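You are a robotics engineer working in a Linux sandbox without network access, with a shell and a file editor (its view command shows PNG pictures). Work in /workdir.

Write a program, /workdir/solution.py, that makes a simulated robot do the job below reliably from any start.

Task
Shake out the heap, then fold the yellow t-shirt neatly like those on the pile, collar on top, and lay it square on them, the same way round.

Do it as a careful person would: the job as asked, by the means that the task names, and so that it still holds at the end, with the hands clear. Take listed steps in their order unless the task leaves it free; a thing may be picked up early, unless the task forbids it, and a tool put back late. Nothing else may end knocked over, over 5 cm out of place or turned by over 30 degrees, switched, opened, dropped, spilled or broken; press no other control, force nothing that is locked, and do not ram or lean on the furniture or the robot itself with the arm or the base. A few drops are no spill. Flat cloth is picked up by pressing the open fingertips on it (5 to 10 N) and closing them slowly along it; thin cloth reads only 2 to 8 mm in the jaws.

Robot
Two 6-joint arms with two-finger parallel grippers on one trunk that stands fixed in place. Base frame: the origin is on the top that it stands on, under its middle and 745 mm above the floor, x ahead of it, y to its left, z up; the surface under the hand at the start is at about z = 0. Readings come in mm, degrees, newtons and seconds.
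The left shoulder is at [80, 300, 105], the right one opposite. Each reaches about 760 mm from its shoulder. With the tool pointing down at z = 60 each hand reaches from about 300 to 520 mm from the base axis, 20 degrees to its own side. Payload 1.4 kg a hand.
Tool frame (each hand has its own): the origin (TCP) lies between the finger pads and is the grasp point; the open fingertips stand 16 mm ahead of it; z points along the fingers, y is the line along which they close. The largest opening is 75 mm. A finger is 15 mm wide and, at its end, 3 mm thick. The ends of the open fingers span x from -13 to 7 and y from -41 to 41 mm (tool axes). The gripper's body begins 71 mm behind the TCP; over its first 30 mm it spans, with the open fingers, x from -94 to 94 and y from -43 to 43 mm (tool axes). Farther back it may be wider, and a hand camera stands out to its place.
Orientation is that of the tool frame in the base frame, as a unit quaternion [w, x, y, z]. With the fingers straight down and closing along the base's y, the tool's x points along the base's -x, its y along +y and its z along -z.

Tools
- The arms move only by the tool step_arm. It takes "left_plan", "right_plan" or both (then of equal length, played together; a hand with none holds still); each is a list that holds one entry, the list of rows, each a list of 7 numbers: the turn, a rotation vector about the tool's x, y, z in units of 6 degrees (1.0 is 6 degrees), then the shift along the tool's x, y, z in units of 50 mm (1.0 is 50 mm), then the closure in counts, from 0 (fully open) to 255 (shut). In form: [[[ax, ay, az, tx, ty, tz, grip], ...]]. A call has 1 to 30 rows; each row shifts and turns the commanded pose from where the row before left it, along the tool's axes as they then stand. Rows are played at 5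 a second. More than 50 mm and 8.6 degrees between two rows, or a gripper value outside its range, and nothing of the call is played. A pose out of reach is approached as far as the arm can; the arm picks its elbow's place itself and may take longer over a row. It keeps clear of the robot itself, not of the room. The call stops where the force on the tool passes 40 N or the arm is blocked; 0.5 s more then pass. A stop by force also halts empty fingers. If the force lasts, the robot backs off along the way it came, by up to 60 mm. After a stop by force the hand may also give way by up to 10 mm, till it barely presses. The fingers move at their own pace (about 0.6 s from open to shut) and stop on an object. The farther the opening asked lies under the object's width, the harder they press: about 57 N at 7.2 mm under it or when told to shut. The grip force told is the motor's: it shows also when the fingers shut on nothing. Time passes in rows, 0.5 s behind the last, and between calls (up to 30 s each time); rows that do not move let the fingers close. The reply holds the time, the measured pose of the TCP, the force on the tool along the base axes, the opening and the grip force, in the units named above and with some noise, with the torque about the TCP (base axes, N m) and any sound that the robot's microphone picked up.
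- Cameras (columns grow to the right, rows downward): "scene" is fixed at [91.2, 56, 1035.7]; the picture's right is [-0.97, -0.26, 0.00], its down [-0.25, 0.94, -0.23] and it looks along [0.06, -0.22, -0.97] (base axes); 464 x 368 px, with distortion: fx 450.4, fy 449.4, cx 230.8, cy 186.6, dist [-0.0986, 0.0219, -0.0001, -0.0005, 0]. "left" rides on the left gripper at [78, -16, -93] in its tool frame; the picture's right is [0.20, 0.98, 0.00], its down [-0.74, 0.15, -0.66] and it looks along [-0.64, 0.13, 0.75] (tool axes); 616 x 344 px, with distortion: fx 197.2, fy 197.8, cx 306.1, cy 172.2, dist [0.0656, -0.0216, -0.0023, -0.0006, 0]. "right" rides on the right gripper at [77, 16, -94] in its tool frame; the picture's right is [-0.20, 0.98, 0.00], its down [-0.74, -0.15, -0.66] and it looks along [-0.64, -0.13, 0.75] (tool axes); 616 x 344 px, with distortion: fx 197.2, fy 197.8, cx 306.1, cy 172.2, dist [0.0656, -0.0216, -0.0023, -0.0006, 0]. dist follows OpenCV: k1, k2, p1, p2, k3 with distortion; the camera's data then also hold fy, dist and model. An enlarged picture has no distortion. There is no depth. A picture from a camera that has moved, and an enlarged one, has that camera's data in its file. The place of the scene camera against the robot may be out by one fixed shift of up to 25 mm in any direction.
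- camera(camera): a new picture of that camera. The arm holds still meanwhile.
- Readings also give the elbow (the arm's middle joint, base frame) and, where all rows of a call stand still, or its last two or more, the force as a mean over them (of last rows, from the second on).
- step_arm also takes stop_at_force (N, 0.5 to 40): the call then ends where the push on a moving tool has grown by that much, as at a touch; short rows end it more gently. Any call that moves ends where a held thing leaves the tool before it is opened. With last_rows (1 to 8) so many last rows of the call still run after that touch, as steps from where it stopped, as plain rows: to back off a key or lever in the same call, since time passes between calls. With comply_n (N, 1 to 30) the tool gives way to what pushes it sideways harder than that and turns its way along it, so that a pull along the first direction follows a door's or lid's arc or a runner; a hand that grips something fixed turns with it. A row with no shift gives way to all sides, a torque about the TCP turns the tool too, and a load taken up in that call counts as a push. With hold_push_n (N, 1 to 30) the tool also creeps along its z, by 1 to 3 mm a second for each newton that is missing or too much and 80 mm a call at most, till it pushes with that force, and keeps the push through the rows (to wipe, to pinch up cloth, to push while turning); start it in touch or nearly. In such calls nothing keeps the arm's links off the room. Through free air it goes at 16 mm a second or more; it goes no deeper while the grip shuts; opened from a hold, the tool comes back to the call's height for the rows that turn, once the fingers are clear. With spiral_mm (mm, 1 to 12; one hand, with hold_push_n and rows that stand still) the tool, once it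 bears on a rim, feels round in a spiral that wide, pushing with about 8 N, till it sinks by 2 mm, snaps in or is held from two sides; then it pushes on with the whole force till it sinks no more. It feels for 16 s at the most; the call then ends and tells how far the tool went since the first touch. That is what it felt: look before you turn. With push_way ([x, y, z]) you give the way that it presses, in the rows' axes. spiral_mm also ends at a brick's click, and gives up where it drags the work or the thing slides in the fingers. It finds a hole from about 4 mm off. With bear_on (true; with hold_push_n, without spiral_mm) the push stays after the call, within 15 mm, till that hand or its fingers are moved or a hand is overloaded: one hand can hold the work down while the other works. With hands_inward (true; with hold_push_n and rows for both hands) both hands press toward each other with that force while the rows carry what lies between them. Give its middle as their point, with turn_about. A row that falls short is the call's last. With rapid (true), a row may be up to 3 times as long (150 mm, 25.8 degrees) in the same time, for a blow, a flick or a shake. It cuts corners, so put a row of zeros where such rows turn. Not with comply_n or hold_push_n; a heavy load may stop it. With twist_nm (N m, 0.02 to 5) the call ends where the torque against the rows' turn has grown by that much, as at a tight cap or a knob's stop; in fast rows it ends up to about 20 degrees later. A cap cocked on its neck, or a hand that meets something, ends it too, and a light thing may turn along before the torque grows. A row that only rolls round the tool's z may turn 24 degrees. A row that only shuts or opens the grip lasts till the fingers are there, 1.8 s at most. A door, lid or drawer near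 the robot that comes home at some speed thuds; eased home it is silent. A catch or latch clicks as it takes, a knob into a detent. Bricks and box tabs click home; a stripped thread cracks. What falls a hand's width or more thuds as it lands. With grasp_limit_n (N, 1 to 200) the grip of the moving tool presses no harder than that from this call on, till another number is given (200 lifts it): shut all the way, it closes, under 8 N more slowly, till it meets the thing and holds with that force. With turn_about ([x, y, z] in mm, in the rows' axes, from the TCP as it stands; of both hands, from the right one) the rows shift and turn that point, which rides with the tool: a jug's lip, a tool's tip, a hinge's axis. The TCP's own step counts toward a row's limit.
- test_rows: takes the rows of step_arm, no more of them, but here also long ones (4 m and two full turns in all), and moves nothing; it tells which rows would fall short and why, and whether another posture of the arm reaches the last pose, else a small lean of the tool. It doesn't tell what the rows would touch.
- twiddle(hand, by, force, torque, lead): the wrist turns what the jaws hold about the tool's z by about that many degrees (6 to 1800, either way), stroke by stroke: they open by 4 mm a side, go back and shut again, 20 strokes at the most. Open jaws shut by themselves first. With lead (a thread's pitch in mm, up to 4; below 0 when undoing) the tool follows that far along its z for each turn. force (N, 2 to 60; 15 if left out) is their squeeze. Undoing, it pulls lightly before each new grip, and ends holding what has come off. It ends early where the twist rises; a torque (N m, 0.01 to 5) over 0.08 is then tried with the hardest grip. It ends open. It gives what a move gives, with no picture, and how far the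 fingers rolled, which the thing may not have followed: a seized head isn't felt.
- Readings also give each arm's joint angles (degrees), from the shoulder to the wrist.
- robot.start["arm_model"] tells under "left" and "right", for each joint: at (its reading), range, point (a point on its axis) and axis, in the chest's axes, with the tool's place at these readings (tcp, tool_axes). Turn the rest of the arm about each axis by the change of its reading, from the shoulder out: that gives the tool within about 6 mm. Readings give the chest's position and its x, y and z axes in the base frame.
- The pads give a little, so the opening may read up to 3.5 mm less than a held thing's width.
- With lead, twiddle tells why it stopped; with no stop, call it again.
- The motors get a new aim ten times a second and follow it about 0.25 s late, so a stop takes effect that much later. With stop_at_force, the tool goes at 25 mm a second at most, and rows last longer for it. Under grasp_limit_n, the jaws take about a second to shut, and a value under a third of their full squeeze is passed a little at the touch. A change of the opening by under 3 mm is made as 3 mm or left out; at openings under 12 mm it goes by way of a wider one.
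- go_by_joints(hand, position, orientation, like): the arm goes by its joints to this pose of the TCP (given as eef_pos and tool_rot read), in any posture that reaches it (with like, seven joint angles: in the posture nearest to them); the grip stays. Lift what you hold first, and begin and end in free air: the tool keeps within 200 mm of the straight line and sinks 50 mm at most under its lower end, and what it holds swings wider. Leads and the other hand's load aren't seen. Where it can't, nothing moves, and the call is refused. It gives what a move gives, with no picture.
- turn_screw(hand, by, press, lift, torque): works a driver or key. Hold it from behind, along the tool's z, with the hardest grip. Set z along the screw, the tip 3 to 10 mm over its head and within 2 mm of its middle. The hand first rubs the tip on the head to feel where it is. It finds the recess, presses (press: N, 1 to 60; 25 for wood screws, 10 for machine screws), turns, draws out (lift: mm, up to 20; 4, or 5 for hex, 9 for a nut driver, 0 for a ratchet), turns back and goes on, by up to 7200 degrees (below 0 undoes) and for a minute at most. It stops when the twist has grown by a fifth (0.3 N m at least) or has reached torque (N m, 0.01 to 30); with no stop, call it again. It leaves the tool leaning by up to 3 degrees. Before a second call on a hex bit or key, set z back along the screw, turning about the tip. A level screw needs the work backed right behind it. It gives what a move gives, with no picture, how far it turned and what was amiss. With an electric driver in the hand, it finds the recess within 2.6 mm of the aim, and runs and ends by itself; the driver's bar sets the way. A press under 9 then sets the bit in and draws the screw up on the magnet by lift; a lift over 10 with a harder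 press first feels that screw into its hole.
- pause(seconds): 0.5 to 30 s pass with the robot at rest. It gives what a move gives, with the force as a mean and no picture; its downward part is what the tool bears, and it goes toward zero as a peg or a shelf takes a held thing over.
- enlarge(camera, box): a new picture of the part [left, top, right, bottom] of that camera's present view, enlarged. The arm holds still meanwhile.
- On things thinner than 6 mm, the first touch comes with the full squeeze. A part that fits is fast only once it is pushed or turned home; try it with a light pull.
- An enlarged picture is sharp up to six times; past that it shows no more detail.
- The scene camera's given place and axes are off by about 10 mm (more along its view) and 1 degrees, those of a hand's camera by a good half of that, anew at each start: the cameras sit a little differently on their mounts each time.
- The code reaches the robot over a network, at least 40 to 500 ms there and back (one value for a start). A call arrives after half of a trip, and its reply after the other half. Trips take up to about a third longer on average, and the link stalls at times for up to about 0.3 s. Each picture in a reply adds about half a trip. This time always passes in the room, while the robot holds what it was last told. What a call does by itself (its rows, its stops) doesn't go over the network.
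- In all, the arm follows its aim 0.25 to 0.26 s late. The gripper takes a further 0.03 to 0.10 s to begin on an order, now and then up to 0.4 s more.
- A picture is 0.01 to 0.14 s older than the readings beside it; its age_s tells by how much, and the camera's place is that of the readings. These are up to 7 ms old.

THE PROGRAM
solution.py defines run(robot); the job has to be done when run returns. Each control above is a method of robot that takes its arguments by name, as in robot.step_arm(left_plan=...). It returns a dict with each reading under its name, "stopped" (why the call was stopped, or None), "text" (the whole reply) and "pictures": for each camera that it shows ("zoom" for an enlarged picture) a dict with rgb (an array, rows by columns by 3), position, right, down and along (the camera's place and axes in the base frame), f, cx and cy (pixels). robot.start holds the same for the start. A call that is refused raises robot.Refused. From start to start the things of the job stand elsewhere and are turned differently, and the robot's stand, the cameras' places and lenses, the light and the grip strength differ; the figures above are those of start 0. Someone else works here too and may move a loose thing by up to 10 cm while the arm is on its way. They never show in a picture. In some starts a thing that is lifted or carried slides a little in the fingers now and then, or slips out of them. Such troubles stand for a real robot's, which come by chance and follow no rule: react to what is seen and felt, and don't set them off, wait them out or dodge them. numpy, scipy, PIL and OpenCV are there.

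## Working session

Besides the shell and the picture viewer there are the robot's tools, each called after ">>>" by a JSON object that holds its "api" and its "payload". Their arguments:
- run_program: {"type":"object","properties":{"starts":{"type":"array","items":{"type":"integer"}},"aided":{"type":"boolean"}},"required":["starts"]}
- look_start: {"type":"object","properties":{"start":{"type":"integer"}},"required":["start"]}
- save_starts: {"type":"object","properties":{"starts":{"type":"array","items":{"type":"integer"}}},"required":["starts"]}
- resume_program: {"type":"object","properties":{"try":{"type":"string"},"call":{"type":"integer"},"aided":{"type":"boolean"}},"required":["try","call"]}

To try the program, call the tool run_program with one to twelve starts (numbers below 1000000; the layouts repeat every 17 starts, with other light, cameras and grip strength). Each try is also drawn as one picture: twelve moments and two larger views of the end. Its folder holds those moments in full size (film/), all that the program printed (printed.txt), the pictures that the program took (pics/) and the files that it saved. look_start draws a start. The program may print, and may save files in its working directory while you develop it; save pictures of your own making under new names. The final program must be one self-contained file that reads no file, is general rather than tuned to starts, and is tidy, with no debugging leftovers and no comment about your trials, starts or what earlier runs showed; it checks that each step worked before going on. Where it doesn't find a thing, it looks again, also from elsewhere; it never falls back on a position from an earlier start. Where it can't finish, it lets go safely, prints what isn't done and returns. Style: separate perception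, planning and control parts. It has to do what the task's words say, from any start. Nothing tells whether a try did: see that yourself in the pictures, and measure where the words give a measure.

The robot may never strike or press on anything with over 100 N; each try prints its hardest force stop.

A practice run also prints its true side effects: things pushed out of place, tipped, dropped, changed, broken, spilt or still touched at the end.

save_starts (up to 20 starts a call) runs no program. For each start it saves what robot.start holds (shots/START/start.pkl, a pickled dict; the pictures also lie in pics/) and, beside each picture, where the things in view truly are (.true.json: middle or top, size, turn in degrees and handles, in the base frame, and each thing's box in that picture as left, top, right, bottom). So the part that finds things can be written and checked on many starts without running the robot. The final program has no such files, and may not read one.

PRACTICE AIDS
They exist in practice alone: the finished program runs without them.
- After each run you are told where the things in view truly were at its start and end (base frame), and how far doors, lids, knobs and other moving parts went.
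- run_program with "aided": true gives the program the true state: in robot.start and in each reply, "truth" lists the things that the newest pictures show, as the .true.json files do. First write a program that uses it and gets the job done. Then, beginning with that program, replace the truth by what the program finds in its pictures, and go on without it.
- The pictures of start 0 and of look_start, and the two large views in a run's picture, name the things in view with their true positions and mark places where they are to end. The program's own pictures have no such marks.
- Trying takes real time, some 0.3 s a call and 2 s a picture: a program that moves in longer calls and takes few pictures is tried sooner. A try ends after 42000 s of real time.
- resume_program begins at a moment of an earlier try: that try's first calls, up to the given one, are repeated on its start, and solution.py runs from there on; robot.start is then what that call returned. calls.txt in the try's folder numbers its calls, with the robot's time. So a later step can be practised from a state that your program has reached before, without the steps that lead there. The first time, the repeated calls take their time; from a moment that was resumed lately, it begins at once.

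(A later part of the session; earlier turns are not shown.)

View /workdir/tmp/a.png

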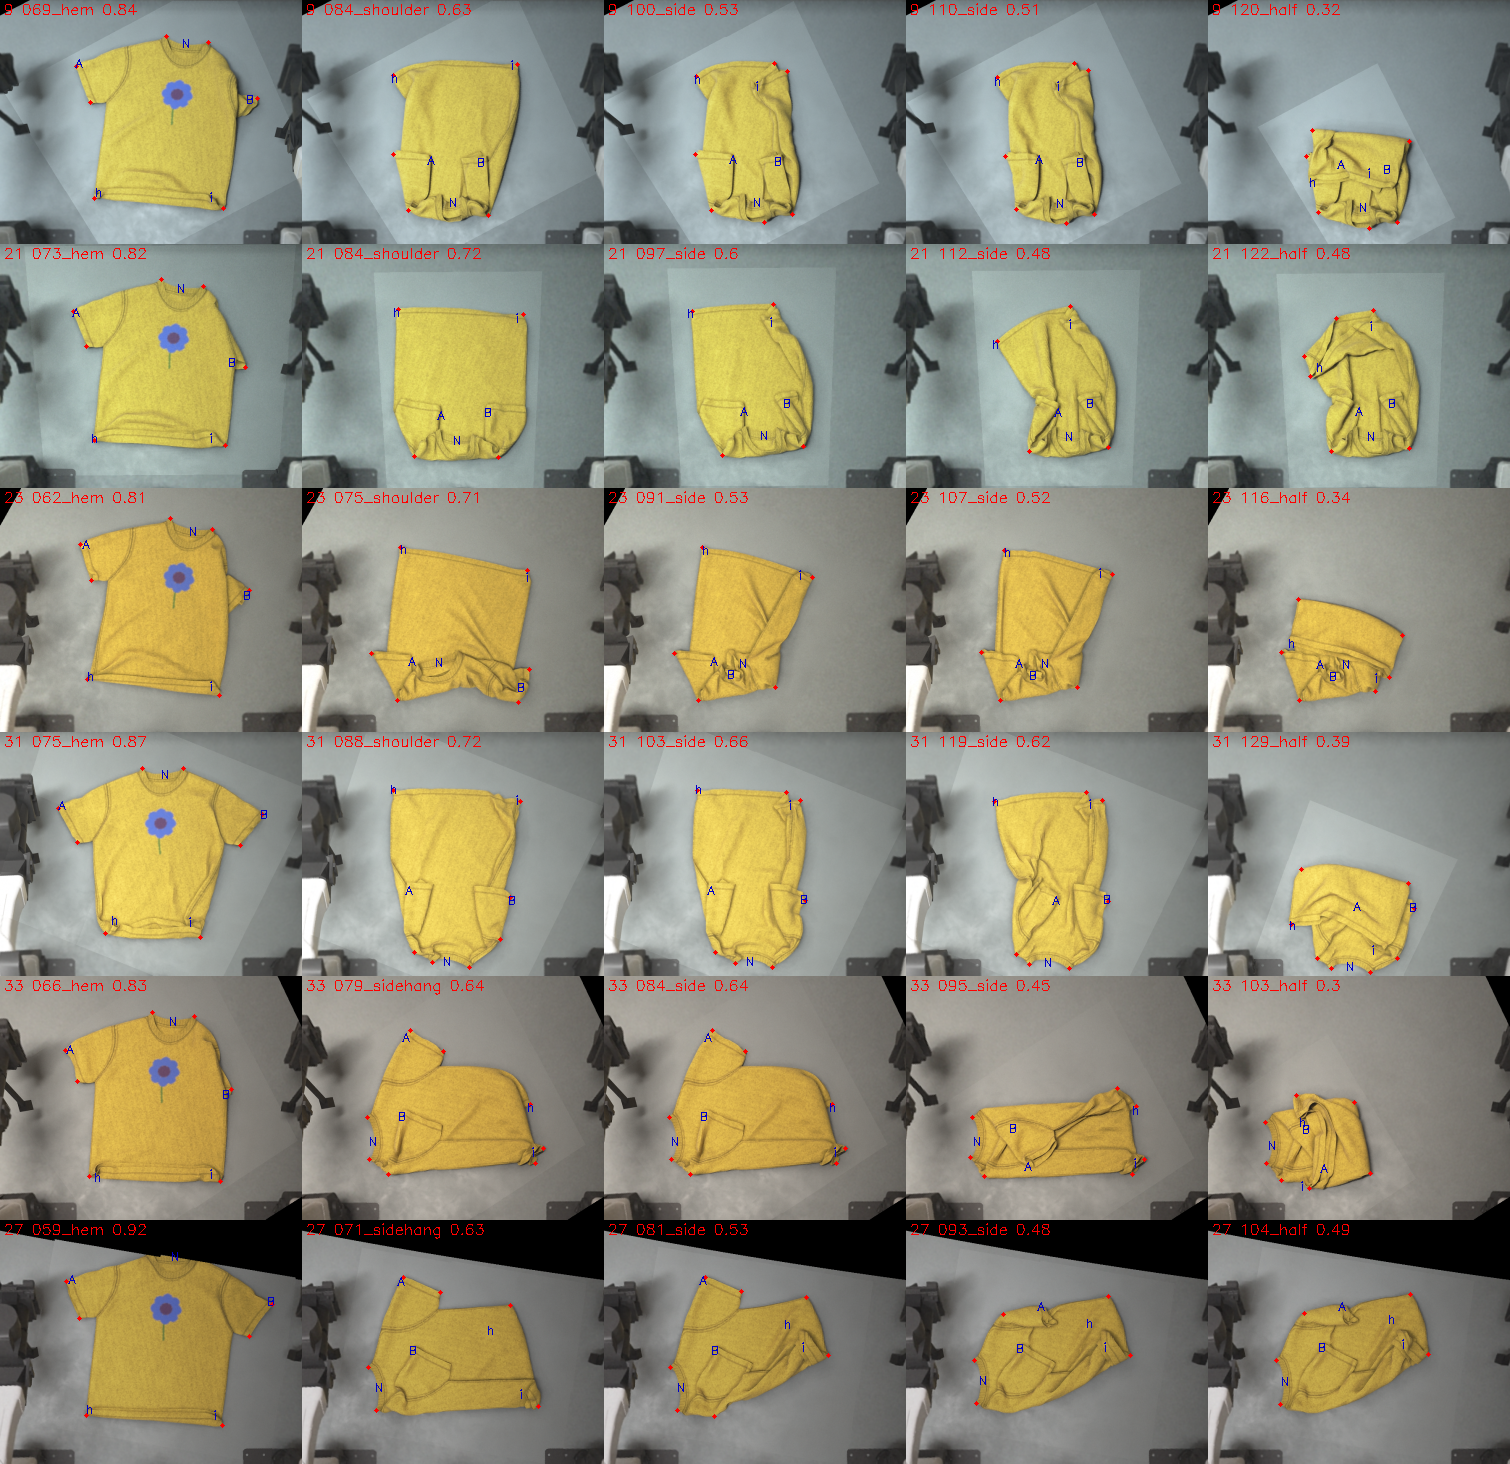

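```bash
cd /workdir && cat tmp/c16.py tmp/gaps.py; python tmp/c16.py 013; for s in 1 2 5 12 15 22 9 21 23 31 33 27; do echo "== $s"; grep -E "# (setback|span|neck)" runs/013_start$s/log.txt | cut -c1-120; done
```

```text
import sys,glob,re; sys.path.insert(0,'/workdir/src')
from f_station import *
from dev import stream
O=[]
for d in sorted(glob.glob('/workdir/runs/'+sys.argv[1]+'_*')):
    off=[k[2] for k in stream(d+'/keep.pkl') if k[1]=='state'][0]; n0=[k[0] for k in stream(d+'/keep.pkl') if k[1]=='state'][0]
    R=[r for r in stream(d+'/recs.pkl') if r[1]=='step_arm' and r[0]>n0]
    for p,a,b in zip(R,R[1:],R[2:]):
        for h in SIDE:
            k=h+'_plan'
            if k in a[2] and k in b[2] and a[2][k][0][-1][6]<240 and b[2][k][0][-1][6]==255:
                t,ax=offset_tool(h,np.array(a[3][h+'_eef_pos']),Rotation.from_quat(a[3][h+'_tool_rot'],scalar_first=True).as_matrix(),off[h])
                O.append((round(a[3][h+'_finger_gap']/3)*3,round(t[2]+16*ax[2,2]-5.5*abs(ax[2,0]),1),round(a[3][h+'_contact_force'][2]),round(np.degrees(np.arccos(-ax[2,2]))),b[3][h+'_finger_gap'],d.split('start')[1]+':'+str(a[0])))
for ok in (0,1):
    print('ok' if ok else 'empty',' '.join(f'[{o[0]} z{o[1]} F{o[2]} t{o[3]}'+(']' if ok else f' {o[5]}]') for o in sorted(O) if (o[4]>.3)==ok and (not ok or o[0]!=42 or o[2]<8)))
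print(sum(o[0]==42 for o in O))
import sys,re,glob
for d in sys.argv[1:]:
    L=open(glob.glob(f'/workdir/runs/{d}')[0]+'/log.txt').read().split('\n'); print(d)
    for i,l in enumerate(L):
        if re.search(r'_plan=3 ',l) and any(x.startswith('# take') for x in L[max(i-5,0):i]) and 'step_arm' in L[i+1]:
            print('  ',l.split()[0],re.findall(r'\| (\w) \[\S+ \S+ (\S+)\] F=\[\S+ \S+ (\S+)\] gap=(\S+)',l),'->',re.findall(r'gap=(\S+)',L[i+1]),L[i+1].partition('STOP')[2][:70])
empty [42 z-0.7 F8 t0 23:83] [42 z-0.6 F8 t25 21:106] [42 z0.3 F16 t9 15:72] [42 z0.8 F6 t24 31:111] [42 z1.0 F8 t8 2:49] [42 z1.3 F22 t16 22:75] [42 z2.4 F23 t0 1:88] [42 z5.9 F18 t16 22:88] [42 z6.8 F14 t1 12:93] [45 z1.2 F10 t25 27:96] [45 z3.3 F5 t33 2:71] [45 z4.4 F11 t24 5:84] [45 z6.0 F19 t41 15:95] [48 z0.6 F8 t0 9:127]
ok [42 z-2.3 F6 t41] [42 z-0.3 F7 t16] [42 z0.1 F7 t42] [42 z0.2 F6 t9] [42 z0.3 F7 t8] [42 z0.4 F7 t0] [42 z0.7 F7 t34] [42 z0.8 F6 t42] [42 z1.1 F6 t9] [42 z1.1 F6 t25] [42 z1.4 F5 t24] [42 z1.4 F7 t16] [42 z1.4 F7 t24] [42 z1.5 F5 t9] [42 z1.7 F6 t9] [42 z2.0 F7 t17] [42 z2.2 F7 t33] [42 z2.3 F7 t0] [42 z3.5 F6 t8] [42 z3.7 F6 t34] [42 z3.9 F6 t34] [42 z5.2 F7 t26] [42 z5.6 F5 t42] [45 z0.3 F7 t25] [45 z0.6 F12 t8] [45 z0.8 F7 t25] [45 z1.6 F8 t25] [45 z1.7 F6 t8] [45 z2.0 F11 t8] [45 z2.1 F7 t15] [45 z2.2 F8 t24] [45 z2.6 F10 t24] [45 z3.0 F12 t40] [45 z5.4 F13 t34] [45 z5.4 F19 t1] [45 z6.1 F14 t10] [45 z6.2 F10 t41] [45 z6.3 F24 t2] [45 z9.9 F16 t26] [48 z6.2 F9 t16] [51 z1.0 F8 t0] [51 z2.2 F6 t26] [51 z2.6 F7 t8] [51 z4.8 F9 t1] [51 z5.2 F8 t1] [51 z5.9 F10 t1] [51 z10.3 F6 t25] [69 z7.9 F15 t16] [69 z8.0 F8 t33] [69 z14.1 F11 t35]
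82
== 1
# span 432.82350251517107
# span 306.758031627701
== 2
# span 434.34246675181396
# span 293.5749272501001
# setback transfer no transfer
== 5
# span 456.30760921502025
# span 291.30838026818856
== 12
# span 427.8856001188568
# span 317.51734465893446
== 15
# span 430.3529569826482
# span 241.6298976692796
# setback transfer no transfer
# setback transfer no transfer
== 22
# span 424.9436852008432
# span 241.50257829178963
== 9
# span 424.487496570219
# span 274.3679322465698
# neck 0.4822820723056793
# span 164.36861508784725
== 21
# span 412.1834970999121
# span 276.61826213977855
# neck 0.4760674238204956
# span 181.87949947138696
# setback transfer no transfer
# setback transfer no transfer
== 23
# span 432.05385812629135
# span 314.8946257559398
# neck 0.4973989427089691
# span 266.7456622432334
== 31
# span 433.77039141703625
# span 209.32949255230938
# neck 0.5283725261688232
# span 186.77956720574917
# setback transfer no transfer
# setback transfer no transfer
# setback transfer no transfer
# setback transfer no transfer
# setback transfer no transfer
== 33
# span 437.69211604489743
# span 290.9714454374636
# neck 0.5616756081581116
# span 360.6618242014586
== 27
# span 474.5778983001193
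# span 309.2499265590867
# neck 0.4853289723396301
# span 329.15977695644636
```

```bash
cd /workdir && cat src/f_station.py src/e_arms.py src/dev.py; cat tmp/last.py tmp/mont.py
```

```text
from d_calib import *
from e_arms import *
# =============================================================================
# Control: looking, calibrating, pinching and letting go
# =============================================================================

STIFFNESS = 3.5
SPOTS = ((385, 250, None), (370, 250, -90), (460, 240, 0), (470, 180, None), (430, 110, 80), (480, -40, -40),
         (320, -130, 30), (270, 30, -20), (380, 20, -90))


def park_pose(hand):
    return pose([450.0, 310.0 * SIDE[hand]], 120.0, 0.0, 68.0)


def showing_pose(cell, hand, tip, lean_bearing, camera, other):
    """A pose that shows the fingertips to the camera past the gripper's body, or None."""
    heading = bearing(tip[:2] - foot(hand))
    grid = np.array([(heading + spin, heading + way, size) for spin in range(-90, 91, 30) for way in range(-160, 161, 20)
                     for size in range(30, 81, 8)])
    poses = on_tips(np.c_[np.tile(tip, (len(grid), 1)), grid[:, 0], (grid[:, 2] * direction(grid[:, 1])).T])
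    sight = np.einsum("nij,i->nj", tool_axes(poses), unit(camera - tip))
    clear = np.degrees(np.arccos(-sight[:, 2])) > np.where(sight[:, 0] < -0.2, 62, 50)
    lowest = (cell.obstacle(hand, poses)[0][:, 3:8, 2] - BALL_RADII[3:8]).min(1)
    fine = clear & (lowest > tip[2] + 25) & (cell.strain(hand, poses, other) < 0.5)
    fine &= cell.strain(hand, poses - 65 * UP, other) < 0.5
    cost = grid[:, 2] / 20 + abs(grid[:, 1] - heading - lean_bearing) / 50 + abs(grid[:, 0] - heading) / 120
    return poses[fine][cost[fine].argmin()] if fine.any() else None


class Station:
    """The robot's senses and its basic moves."""

    def __init__(self, robot):
        self.robot = robot
        self.arms = Arms(robot)
        self.cell = self.arms.cell
        self.correction = (np.eye(3), np.zeros(3))

    def scene(self):
        return View(self.robot.camera(camera="scene")["pictures"]["scene"], *self.correction)

    def zoom(self, scene, middle, scale):
        half = scene.size / scale / 2
        middle = np.clip(middle, half, scene.size - half)
        box = [int(round(v)) for v in (*(middle - half), *(middle + half))]
        return View(self.robot.enlarge(camera="scene", box=box)["pictures"]["zoom"], *self.correction)

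    def look(self, scale=3.2):
        """The shirt as it lies, from the scene picture and enlarged tiles of it."""
        scene = self.scene()
        pixels = scene.pixels(np.pad(Cloth(TableMap([scene])).outline, ((0, 0), (0, 1))))
        low, high = np.maximum(pixels.min(0) - 6, 0), np.minimum(pixels.max(0) + 6, scene.size)
        counts = np.ceil((high - low) / (scene.size / scale - 3)).astype(int)
        tiles = [self.zoom(scene, low + (high - low) * (np.array(tile) + 0.5) / counts, scale) for tile in np.ndindex(*counts)]
        return Cloth(TableMap([scene, *tiles]))

    def travel(self, targets, height=130.0, opening=None):
        """Brings empty hands to new poses over the top of what lies on the table."""
        legs = self.cell.route(self.arms.now, targets, height)
        if legs is None:
            raise Setback(f"no clear path for the {' and '.join(targets)} hand")
        for paths in legs:
            self.arms.play(paths, opening)

    def park(self, hands=tuple(SIDE)):
        away = {hand: park_pose(hand) for hand in hands if abs(self.arms.now[hand] - park_pose(hand)).max() > 25}
        if away:
            self.travel(away)

    def touch_table(self, hand):
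        """Lowers the shut fingers until they meet the table; gives the tool as the motors tell it there."""
        above = self.arms.now[hand] - (tips_of(self.arms.now[hand])[2] - 34) * UP
        if self.arms.now[hand][2] > above[2] + 10:
            self.arms.move({hand: [above]}, pace=20.0, firm=[0])
        self.arms.play({hand: above - np.linspace(0, tips_of(above)[2] + 16, 12)[:, None] * UP}, stop_at_force=6)
        tcp, axes = self.arms.read(hand)
        felt = self.arms.reading["stopped"] and tcp[2] + FINGERTIP * axes[2, 2] < 30
        return (tcp, axes) if felt else None

    def calibrate(self):
        """Shows the fingertips to the scene camera and touches the table with them, clear of the shirt."""
        self.park()
        scene = self.scene()
        cloth = Cloth(TableMap([scene]))
        sightings, touches = [], []
        for hand, side in SIDE.items():
            other = self.cell.obstacle(OTHER[hand], self.arms.now[OTHER[hand]])
            for x, y, way in SPOTS:
                spot = np.array([x, y * side])
                bare = lookup(cloth.inside, spot) < -85
                tip = np.array([*spot, (36.0 if way is None else 70.0) if bare else 150.0])
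                if way is None:
                    target = on_tips(pose(spot, tip[2], bearing(spot - foot(hand)), 6.0)) if bare else None
                else:
                    target = showing_pose(self.cell, hand, tip, way * side, scene.position, other)
                if target is None:
                    continue
                balls = self.cell.obstacle(hand, target)[0]
                if bare and ((balls[:, 2] - BALL_RADII < 100) & (lookup(cloth.inside, balls) + BALL_RADII > -30)).any():
                    bare, tip[2], target = False, 150.0, target + (150.0 - tip[2]) * UP
                try:
                    self.travel({hand: target}, opening={hand: 0.0})
                    if way is not None and scene.shows(tip, 4):
                        tcp, axes = self.arms.read(hand)
                        zoom = self.zoom(scene, scene.pixels(tip), 4.5)
                        pixel = find_fingertips(zoom, tcp, axes)
                        self.robot.keep('tip', hand, zoom, (tcp, axes), pixel)  # DEV
                        if pixel is not None:
                            sightings.append((hand, (tcp, axes), zoom.rays(pixel)[0]))
                    tool = self.touch_table(hand) if bare else None
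                    if tool is not None:
                        touches.append((hand, tool))
                except Setback:
                    self.robot.note('calib setback', hand, x, y)  # DEV
                    continue
            self.park([hand])
        offsets, self.correction, misses = fit_calibration(scene, sightings, touches)
        self.robot.keep('calib', scene, sightings, touches)  # DEV
        self.robot.note('calib', len(sightings), len(touches), np.degrees(offsets['left']), np.degrees(offsets['right']), misses)  # DEV
        self.arms.set_offsets(offsets)

    def pinch(self, poses, opening, onward, press=11.0):
        """Presses the open fingertips on the cloth, closes them while sliding to where `onward` begins, and follows that."""
        arms = self.arms
        arms.play({hand: np.array([arms.now[hand], (arms.now[hand] + 2 * p) / 3, p + 8 * UP, p]) for hand, p in poses.items()},
                  opening)
        for _ in range(4):
            loose = [hand for hand in poses if arms.force(hand)[2] < 5]
            if loose:
                arms.play({hand: arms.now[hand] - np.array([[0], [3.0]]) * UP for hand in loose})
        paths, gaps = {}, {}
        for hand, p in poses.items():
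            pressed = arms.now[hand] + (arms.force(hand)[2] - press) / STIFFNESS * UP
            slide = np.array([0.4, 0.65, 0.85, 1.0, 1.0, 1.0])[:, None] * (onward[hand][0] - p)
            paths[hand] = np.vstack([arms.now[hand], pressed + slide, onward[hand][1:]])
            gaps[hand] = np.r_[opening[hand] * np.array([0.85, 0.62, 0.4, 0.18]), np.zeros(len(onward[hand]) + 1)]
        arms.play(paths, gaps)

    def let_go(self, hands, opening=40.0):
        arms = self.arms
        rise = self.cell.rows(arms.now, {hand: [arms.now[hand] + 45 * UP] for hand in hands}, (), 25.0, 20.0)
        rise = rise or {hand: arms.now[hand] + np.array([[0], [12], [25]]) * UP for hand in hands}
        arms.play({hand: np.vstack([path[0] + np.array([[0], [0.5], [1.0], [2.0]]) * UP, path[1:]])
                   for hand, path in rise.items()}, {hand: opening for hand in hands})
from c_reach import *
# =============================================================================
# Control: the arms
# =============================================================================

OPEN = 75.0


class Arms:
    """Keeps the commanded poses of both hands and plays planned paths."""

    def __init__(self, robot):
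        self.robot = robot
        self.cell = Cell()
        self.reading = robot.start
        self.aim = {hand: self.read(hand) for hand in SIDE}
        self.now = {hand: self.true_pose(hand, self.aim[hand], 0.0) for hand in SIDE}
        self.opening = {hand: OPEN for hand in SIDE}

    def read(self, hand):
        """The TCP and the tool's axes as the motors tell them."""
        return (np.array(self.reading[hand + "_eef_pos"]),
                Rotation.from_quat(self.reading[hand + "_tool_rot"], scalar_first=True).as_matrix())

    def true_pose(self, hand, tool, near_spin):
        return pose_from_axes(*offset_tool(hand, *tool, self.cell.offsets[hand]), near_spin)

    def measured(self, hand):
        return self.true_pose(hand, self.read(hand), self.now[hand][3])

    def set_offsets(self, offsets):
        self.cell.offsets = offsets
        self.now = {hand: self.true_pose(hand, self.aim[hand], self.now[hand][3]) for hand in SIDE}

    def gap(self, hand):
        return self.reading[hand + "_finger_gap"]

    def force(self, hand):
        return np.array(self.reading[hand + "_contact_force"])

    def move(self, keys, pace=70.0, firm=(), opening=None, turn_pace=20.0, **options):
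        """Moves the hands through their key poses, `pace` mm a row."""
        paths = self.cell.rows(self.now, keys, firm, pace, turn_pace)
        if paths is None:
            raise Setback(f"no clear path for the {' and '.join(keys)} hand")
        self.play(paths, opening, **options)

    def play(self, paths, opening=None, **options):
        """Plays paths that begin at the present poses; `opening` gives a hand one opening, or one a row."""
        count = len(next(iter(paths.values()))) - 1
        gaps = {hand: np.broadcast_to((opening or {}).get(hand, self.opening[hand]), count) for hand in paths}
        done, restarts = 0, 0
        while done < count:
            part = {hand: np.vstack([self.now[hand], path[done + 1:done + 25]]) for hand, path in paths.items()}
            played, trouble = self.send(part, {hand: gaps[hand][done:done + 24] for hand in paths}, options)
            done += played
            if trouble and "left the tool" in trouble and restarts < 3:
                restarts += 1
            elif trouble and "stop_at_force" in options:
                return
            elif trouble:
                raise Setback(trouble)

    def send(self, paths, gaps, options):
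        """One call of step_arm: gives the number of rows that were played in full, and what cut it short."""
        cuts = np.ceil(spacing(paths, 140.0, 18.0) * 0.8 + 1e-6)
        for path in paths.values():
            turns = Rotation.from_matrix(tool_axes(path))
            cuts = np.maximum.reduce([cuts, np.ceil(np.degrees((turns[:-1].inv() * turns[1:]).magnitude()) / 23.5),
                                      np.ceil(np.linalg.norm(np.diff(path[:, :3], axis=0), axis=1) / 140.0)])
        cuts = cuts[np.cumsum(cuts) <= 30]
        ticks = np.interp(np.arange(cuts.sum() + 1), np.r_[0, np.cumsum(cuts)], np.arange(len(cuts) + 1))
        rows, aims = {}, {}
        for hand, path in paths.items():
            path = resample(path, ticks)
            points, axes = offset_tool(hand, path[:, :3], tool_axes(path), -self.cell.offsets[hand])
            points[0], axes[0] = self.aim[hand]
            aims[hand], turns = (points[-1], axes[-1]), Rotation.from_matrix(axes)
            rows[hand] = np.c_[(turns[:-1].inv() * turns[1:]).as_rotvec(degrees=True) / 6.0,
                               turns[:-1].inv().apply(np.diff(points, axis=0)) / 50.0,
                               np.round(255 * (1 - np.clip(gaps[hand][ticks[:-1].astype(int)] / OPEN, 0, 1)))]
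        every = np.vstack(list(rows.values()))
        if np.linalg.norm(every[:, :3], axis=1).max() > 1.42 or np.linalg.norm(every[:, 3:6], axis=1).max() > 0.99:
            options = dict(options, rapid=True)
        self.reading = self.robot.step_arm(**{hand + "_plan": [part.tolist()] for hand, part in rows.items()}, **options)
        short = [line for line in self.reading["text"].splitlines() if "out of reach" in line]
        trouble = self.reading["stopped"] or (short[0] if short else None)
        played = len(cuts)
        if trouble:
            row = re.search(r"row (\d+)", trouble)
            played = int(ticks[min(int(row.group(1)), len(ticks) - 1) - 1]) if row else played - 1
        for hand, path in paths.items():
            self.aim[hand] = self.read(hand) if trouble else aims[hand]
            self.now[hand] = self.measured(hand) if trouble else path[played].copy()
            self.opening[hand] = float(gaps[hand][min(played, len(cuts) - 1)])
        return played, trouble

    def grip(self, opening, **options):
        self.play({hand: np.tile(self.now[hand], (2, 1)) for hand in opening}, opening, **options)
import os,time,json,pickle,sys,traceback
import numpy as np
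np.set_printoptions(precision=1,suppress=True,linewidth=220)
def start_no():
    import re
    return int(re.search(r'start(\d+)',os.getcwd()).group(1))
class Log:
    """wraps robot: logs every call to log.txt"""
    def __init__(s,robot):
        s._r=robot; s.start=robot.start; s.Refused=robot.Refused; s.t0=time.time(); s.n=0; s.f=open('log.txt','w'); s.truth=robot.start.get('truth'); s.recs=open('recs.pkl','wb')
    def note(s,*a):
        print('#',*a,file=s.f,flush=True)
    def keep(s,*a):
        with open('keep.pkl','ab') as f: pickle.dump((s.n,)+a,f)
    def show(s,name,rgb,marks=(),lines=()):
        import cv2
        im=np.ascontiguousarray(rgb[::-1,::-1,::-1]); cv2.imwrite(f'map_{s.n:03d}_{name}.png',im)
        with open('maps.pkl','ab') as f: pickle.dump((f'map_{s.n:03d}_{name}.png',marks,lines,s.truth),f)
    def __getattr__(s,name):
        fn=getattr(s._r,name)
        def call(**kw):
            r=fn(**kw); s.n+=1
            o=f"{s.n} {name} real={time.time()-s.t0:.0f} t={r.get('time_s')} "+' '.join(f'{k}={len(v[0]) if k.endswith("plan") else v}' for k,v in kw.items())
            for h in ('left','right'):
                if h+'_plan' in kw:
                    o+=f" | {h[0]} {np.round(r[h+'_eef_pos'],1).tolist()} F={np.round(r[h+'_contact_force']).astype(int).tolist()} gap={r[h+'_finger_gap']}"
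            if r.get('stopped'): o+=' STOP '+r['stopped'][:90]
            ex=[l for l in r['text'].split('\n') if not l.startswith(('left_','right_','left joints','right joints','hardest','stops so','chest','time_s','taken','stopped')) and 'times' not in l]
            if ex: o+=' TEXT '+'; '.join(ex)
            if r.get('truth') and r.get('pictures'):
                s.truth=r['truth']
                for t in r['truth']:
                    if 'yellow' in t['name']: o+=f" TRUE own={np.array(t['own_corners']).astype(int).tolist()} neck={np.array(t['neck']).astype(int).tolist()} open={t['lies_open']} top={t['top_z']}"
            print(o,file=s.f,flush=True)
            pickle.dump((s.n,name,kw,{k:v for k,v in r.items() if k!='pictures'}),s.recs); s.recs.flush()
            return r
        return call
    def shirt(s):
        return [t for t in s.truth if 'yellow' in t['name']][0]
def guarded(fn):
    def run(robot):
        r=Log(robot)
        try: fn(r)
        except Exception: r.note(traceback.format_exc())
        print(' '*2500)
    return run
def stream(f):
    f=open(f,'rb'); o=[]
    while True:
        try:o.append(pickle.load(f))
        except EOFError: return o
import cv2,numpy as np,glob,sys,os
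# last.py RUN pattern index cols W
runs=sorted(glob.glob(f'/workdir/runs/{sys.argv[1]}_*'),key=lambda r:int(r.split('start')[-1].split('_')[0]))
pat=sys.argv[2]; idx=[int(i) for i in sys.argv[3].split(',')]; cols=int(sys.argv[4]); W=int(sys.argv[5]); ims=[]; H=None
for r in runs:
    fs=[f for f in sorted(glob.glob(f'{r}/{pat}')) if '/000_' not in f]
    for i in idx:
        try: f=fs[i]
        except IndexError: continue
        im=cv2.imread(f); H=H or int(W*im.shape[0]/im.shape[1]); im=cv2.resize(im,(W,H),interpolation=cv2.INTER_AREA)
        if f.endswith(('left.png','right.png')): im=im[::-1,::-1].copy()
        cv2.putText(im,r.split('start')[-1]+' '+os.path.basename(f)[:-4],(3,14),0,0.5,(0,0,255),2); ims.append(im)
while len(ims)%cols: ims.append(ims[0]*0)
cv2.imwrite('/workdir/tmp/a.png',np.vstack([np.hstack(ims[i:i+cols]) for i in range(0,len(ims),cols)]))
import cv2,numpy as np,glob,sys,os
run=sorted(glob.glob(f'/workdir/runs/{sys.argv[1]}*'))[-1]
pat=sys.argv[2] if len(sys.argv)>2 else '*'
cols=int(sys.argv[3]) if len(sys.argv)>3 else 3
W=int(sys.argv[4]) if len(sys.argv)>4 else 464
fs=[]
for p in pat.split(','): fs+=glob.glob(f'{run}/pics/{p}.png')
fs=[f for f in sorted(set(fs)) if '/000_' not in f]
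H=int(W*0.78); ims=[]
for f in fs:
    im=cv2.imread(f); s=min(W/im.shape[1],H/im.shape[0]); im=cv2.resize(im,None,fx=s,fy=s,interpolation=cv2.INTER_AREA)[:H,:W]
    o=np.zeros((H,W,3),np.uint8); o[:im.shape[0],:im.shape[1]]=im
    cv2.putText(o,os.path.basename(f)[:-4],(3,14),0,0.5,(0,0,255),1); ims.append(o)
while len(ims)%cols: ims.append(ims[0]*0)
cv2.imwrite('/workdir/tmp/a.png',np.vstack([np.hstack(ims[i:i+cols]) for i in range(0,len(ims),cols)]))
```

```bash
cd /workdir
python tmp/last.py 013 'pics/*.png' -4,-1 4 380
```

```text
(no output)
```

View /workdir/tmp/a.png

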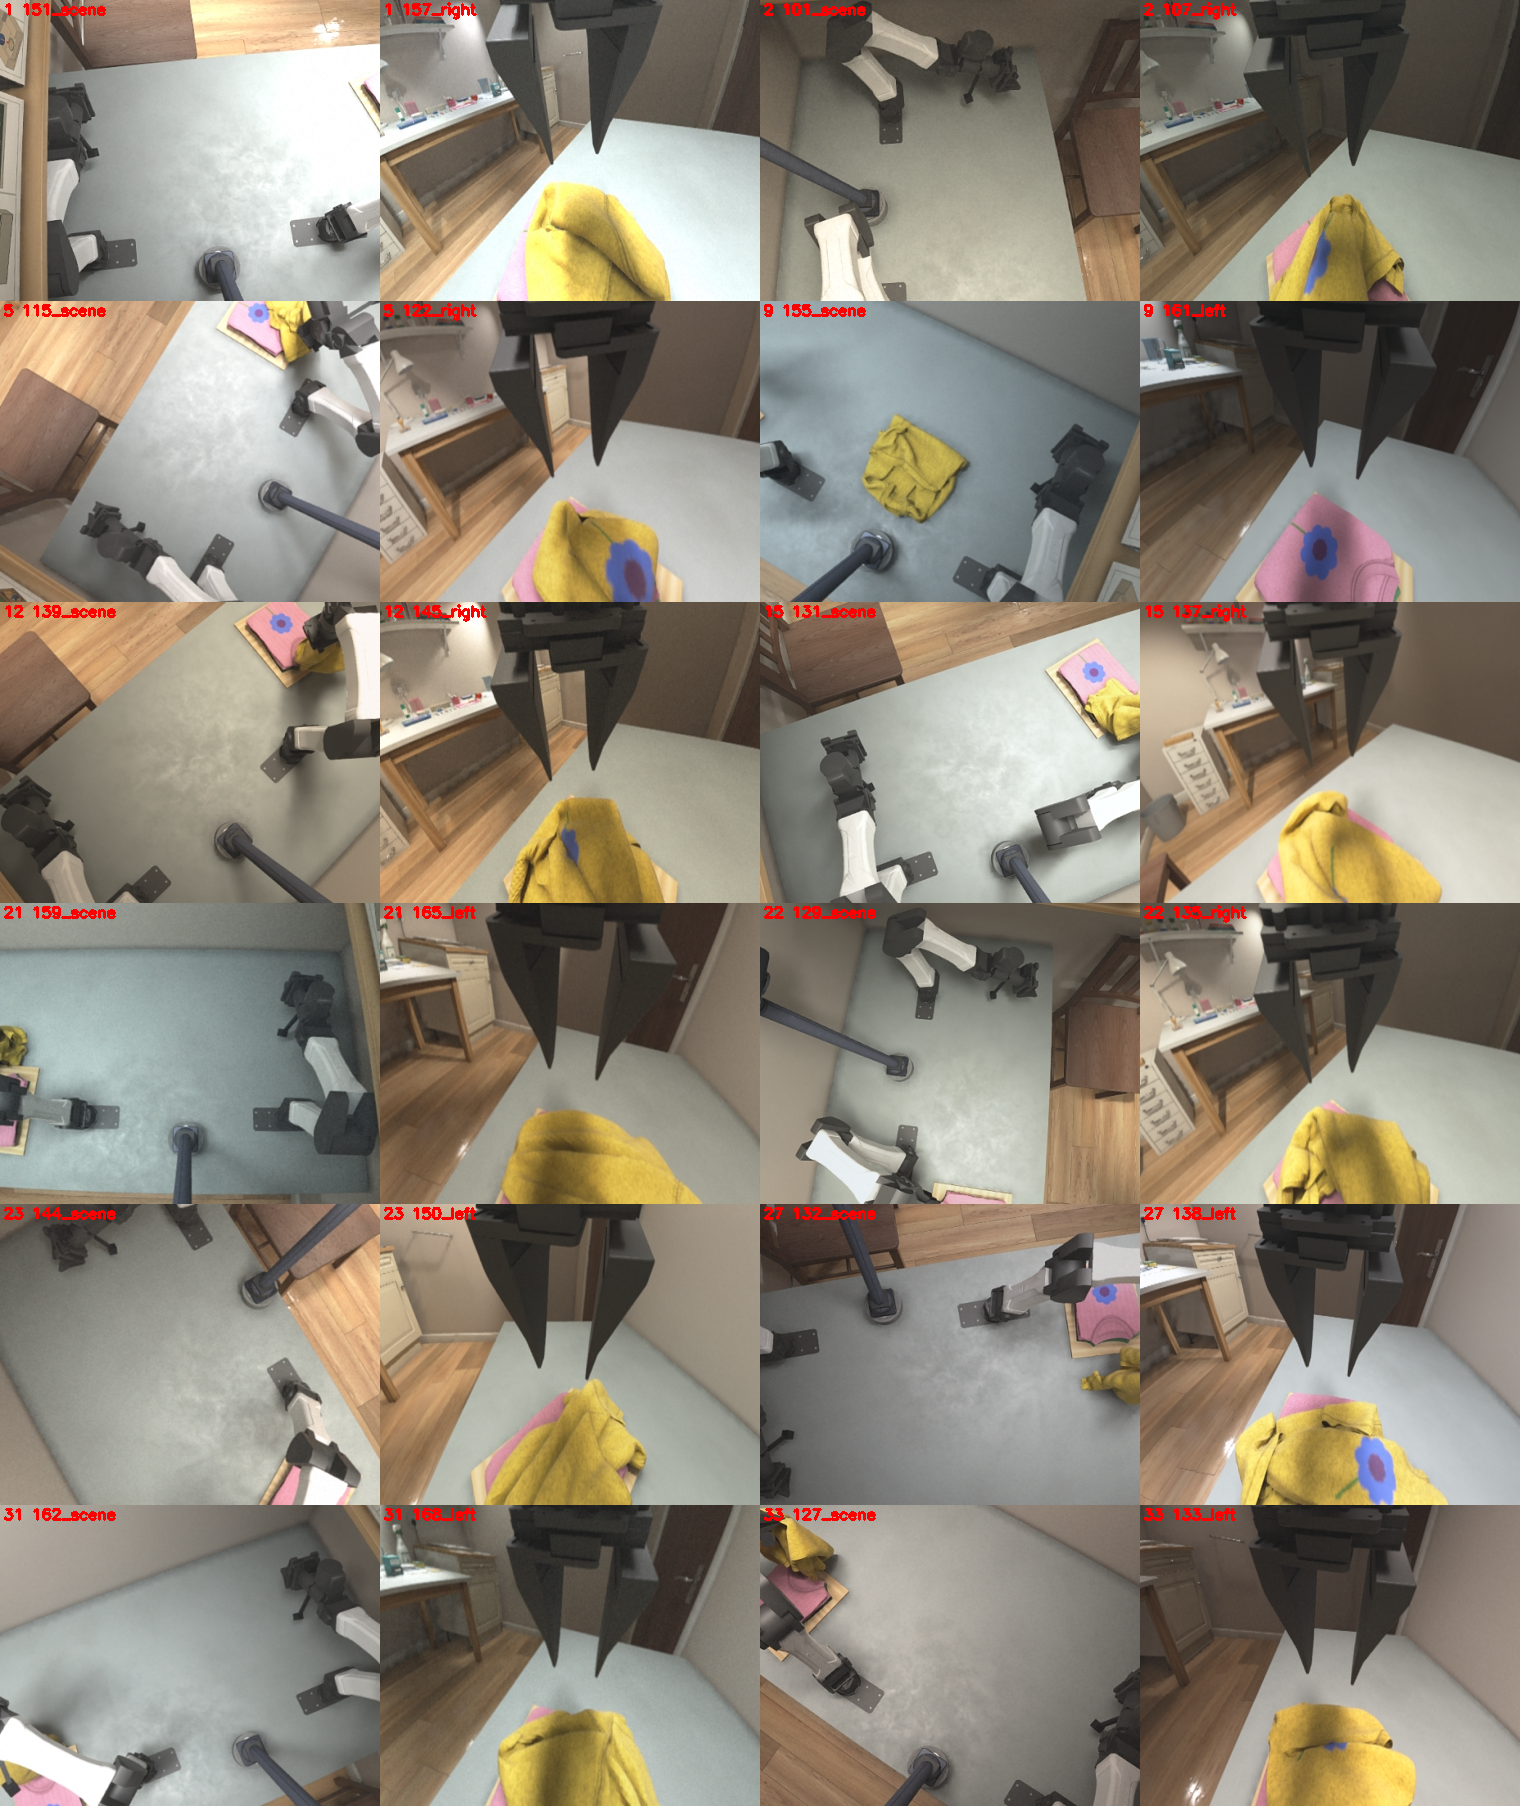

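```bash
cd /workdir && ls runs/013_start33 runs/013_start33/film; tail -22 runs/013_start33/log.txt | cut -c1-260; python - <<'E'
import cv2,glob
im=cv2.imread('/workdir/runs/013_start33/film.png'); print(im.shape)
E
```

```text
runs/013_start33:
calls.txt
film
film.png
keep.pkl
log.txt
map_040_heap.png
map_052_cuff.png
map_066_hem.png
map_079_sidehang.png
map_084_side.png
map_095_side.png
map_103_half.png
maps.pkl
pics
printed.txt
recs.pkl
solution.py

runs/013_start33/film:
00_0s.png
01_13s.png
02_24s.png
03_41s.png
04_68s.png
05_84s.png
06_96s.png
07_111s.png
08_127s.png
09_142s.png
10_161s.png
11_177s.png
103 enlarge real=1864 t=None camera=scene box=[147, 172, 292, 287] TRUE own=[[292, 155, 36], [140, 151, 9], [275, 147, 18], [182, 102, 17]] neck=[236, 230, 2] open=0.3 top=64.0
# take {'left': array([256.5,  38. ,  17. ,  12.4,   0. ,   0. ])} {'left': array([284. , 562.6, 275. ,  90. ,  48. ,  -0. ])}
104 step_arm real=1869 t=163.6 left_plan=7 rapid=True | l [269.7, 18.8, 76.3] F=[0, 0, 1] gap=50.0
105 step_arm real=1886 t=164.8 left_plan=3 | l [269.1, 19.4, 20.1] F=[0, 0, 10] gap=50.0
106 step_arm real=2032 t=170.5 left_plan=23 rapid=True | l [275.1, 555.4, 266.6] F=[1, 1, 1] gap=4.2
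# keys [[250.   91.8 105.1  12.4   3.4 -15.6]
 [235.8 197.8 230.4  12.4  16.2 -45.6]
 [405.6 234.2 245.   31.8  25.3 -40.8]
 [407.3 357.  260.   51.2  37.4 -30.1]
 [366.7 472.9 275.   70.6  45.3 -15.9]
 [284.  562.6 275.   90.   48.   -0. ]
 [198.6 571.5 204.2  90.   48.   -0. ]
 [126.9 579.2 151.   90.   40.   -0. ]
 [ 73.4 584.9  98.2  90.   40.   -0. ]
 [ 55.9 586.5  74.7  90.   48.   -0. ]]
107 camera real=2034 t=None camera=scene TRUE own=[[221, 598, 110], [236, 540, 55], [284, 624, 101], [289, 537, 109]] neck=[276, 605, 54] open=0.12 top=276.0
108 camera real=2036 t=None camera=left TRUE own=[[230, 599, 108], [234, 538, 55], [291, 621, 100], [292, 533, 110]] neck=[285, 600, 54] open=0.12 top=276.0
109 camera real=2038 t=None camera=right TRUE own=[[232, 601, 108], [232, 534, 56], [293, 620, 98], [294, 532, 109]] neck=[289, 598, 53] open=0.12 top=276.0
110 step_arm real=2097 t=173.1 left_plan=9 | l [54.3, 570.8, 74.7] F=[1, -1, 2] gap=4.2
111 step_arm real=2141 t=175.2 left_plan=5 | l [51.6, 572.1, 111.9] F=[0, 0, -2] gap=45.1
112 step_arm real=2156 t=176.7 left_plan=5 rapid=True | l [133.8, 549.5, 228.1] F=[0, -1, -2] gap=45.1
113 camera real=2158 t=None camera=left TRUE own=[[163, 607, 51], [217, 527, 52], [236, 636, 56], [208, 547, 68]] neck=[266, 602, 49] open=0.27 top=97.0
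(1000, 1280, 3)
```

View /workdir/runs/013_start33/film.png

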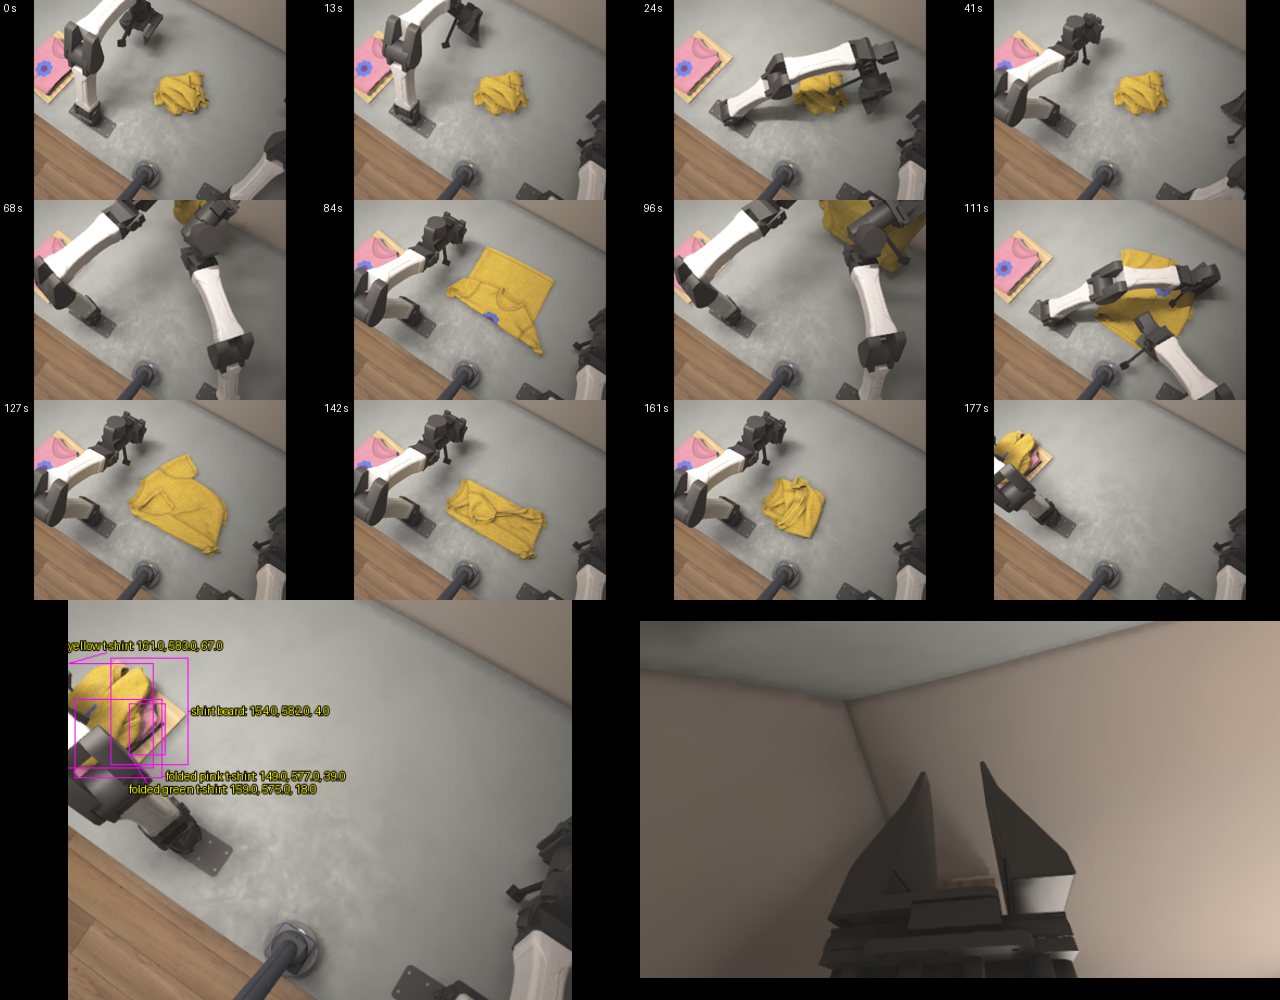

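```bash
cd /workdir && python - <<'E'
import cv2,glob,numpy as np
ims=[]
for s in (33,31,1,22):
    fs=sorted(glob.glob(f'/workdir/runs/013_start{s}/pics/*.png'))
    row=[]
    for f in (fs[-3],fs[-1]):
        im=cv2.imread(f)[::-1,::-1]; row.append(cv2.resize(im,(616,344)))
    ims.append(np.hstack(row))
cv2.imwrite('/workdir/tmp/a.png',np.vstack(ims))
E
for s in 1 12 15 22 9 21 23 31 33 27; do echo -n "$s: "; grep -o "open=[0-9.]* top=[0-9.]*" runs/013_start$s/log.txt | uniq | sed 's/open=//;s/ top=/\//' | tr '\n' ' '; echo; done
```

```text
1: 0.21/73.0 0.7/31.0 0.86/31.0 0.66/31.0 0.52/43.0 0.32/57.0 0.14/306.0 0.13/306.0 0.26/107.0 
12: 0.2/73.0 0.7/25.0 0.99/18.0 0.74/30.0 0.56/33.0 0.32/42.0 0.13/262.0 0.24/122.0 
15: 0.21/73.0 0.69/27.0 0.81/40.0 0.63/43.0 0.48/49.0 0.34/55.0 0.21/308.0 0.2/313.0 0.2/318.0 0.27/105.0 
22: 0.21/73.0 0.69/27.0 0.83/37.0 0.59/54.0 0.38/55.0 0.26/65.0 0.13/282.0 0.12/282.0 0.23/105.0 
9: 0.21/73.0 0.67/29.0 0.84/40.0 0.63/48.0 0.53/53.0 0.51/52.0 0.32/53.0 0.33/53.0 
21: 0.21/73.0 0.65/31.0 0.82/29.0 0.72/44.0 0.6/45.0 0.48/50.0 0.48/49.0 0.14/386.0 0.14/385.0 0.38/88.0 
23: 0.2/73.0 0.68/35.0 0.81/36.0 0.71/40.0 0.53/55.0 0.52/55.0 0.34/52.0 0.15/296.0 0.32/97.0 
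31: 0.2/73.0 0.68/27.0 0.87/34.0 0.72/38.0 0.66/37.0 0.62/37.0 0.39/51.0 0.13/305.0 0.31/106.0 
33: 0.2/73.0 0.67/24.0 0.83/32.0 0.64/35.0 0.45/39.0 0.3/64.0 0.12/276.0 0.27/97.0 
27: 0.2/73.0 0.69/34.0 0.92/24.0 0.63/44.0 0.53/54.0 0.48/54.0 0.49/52.0 0.12/406.0 0.11/406.0 0.32/91.0 
```

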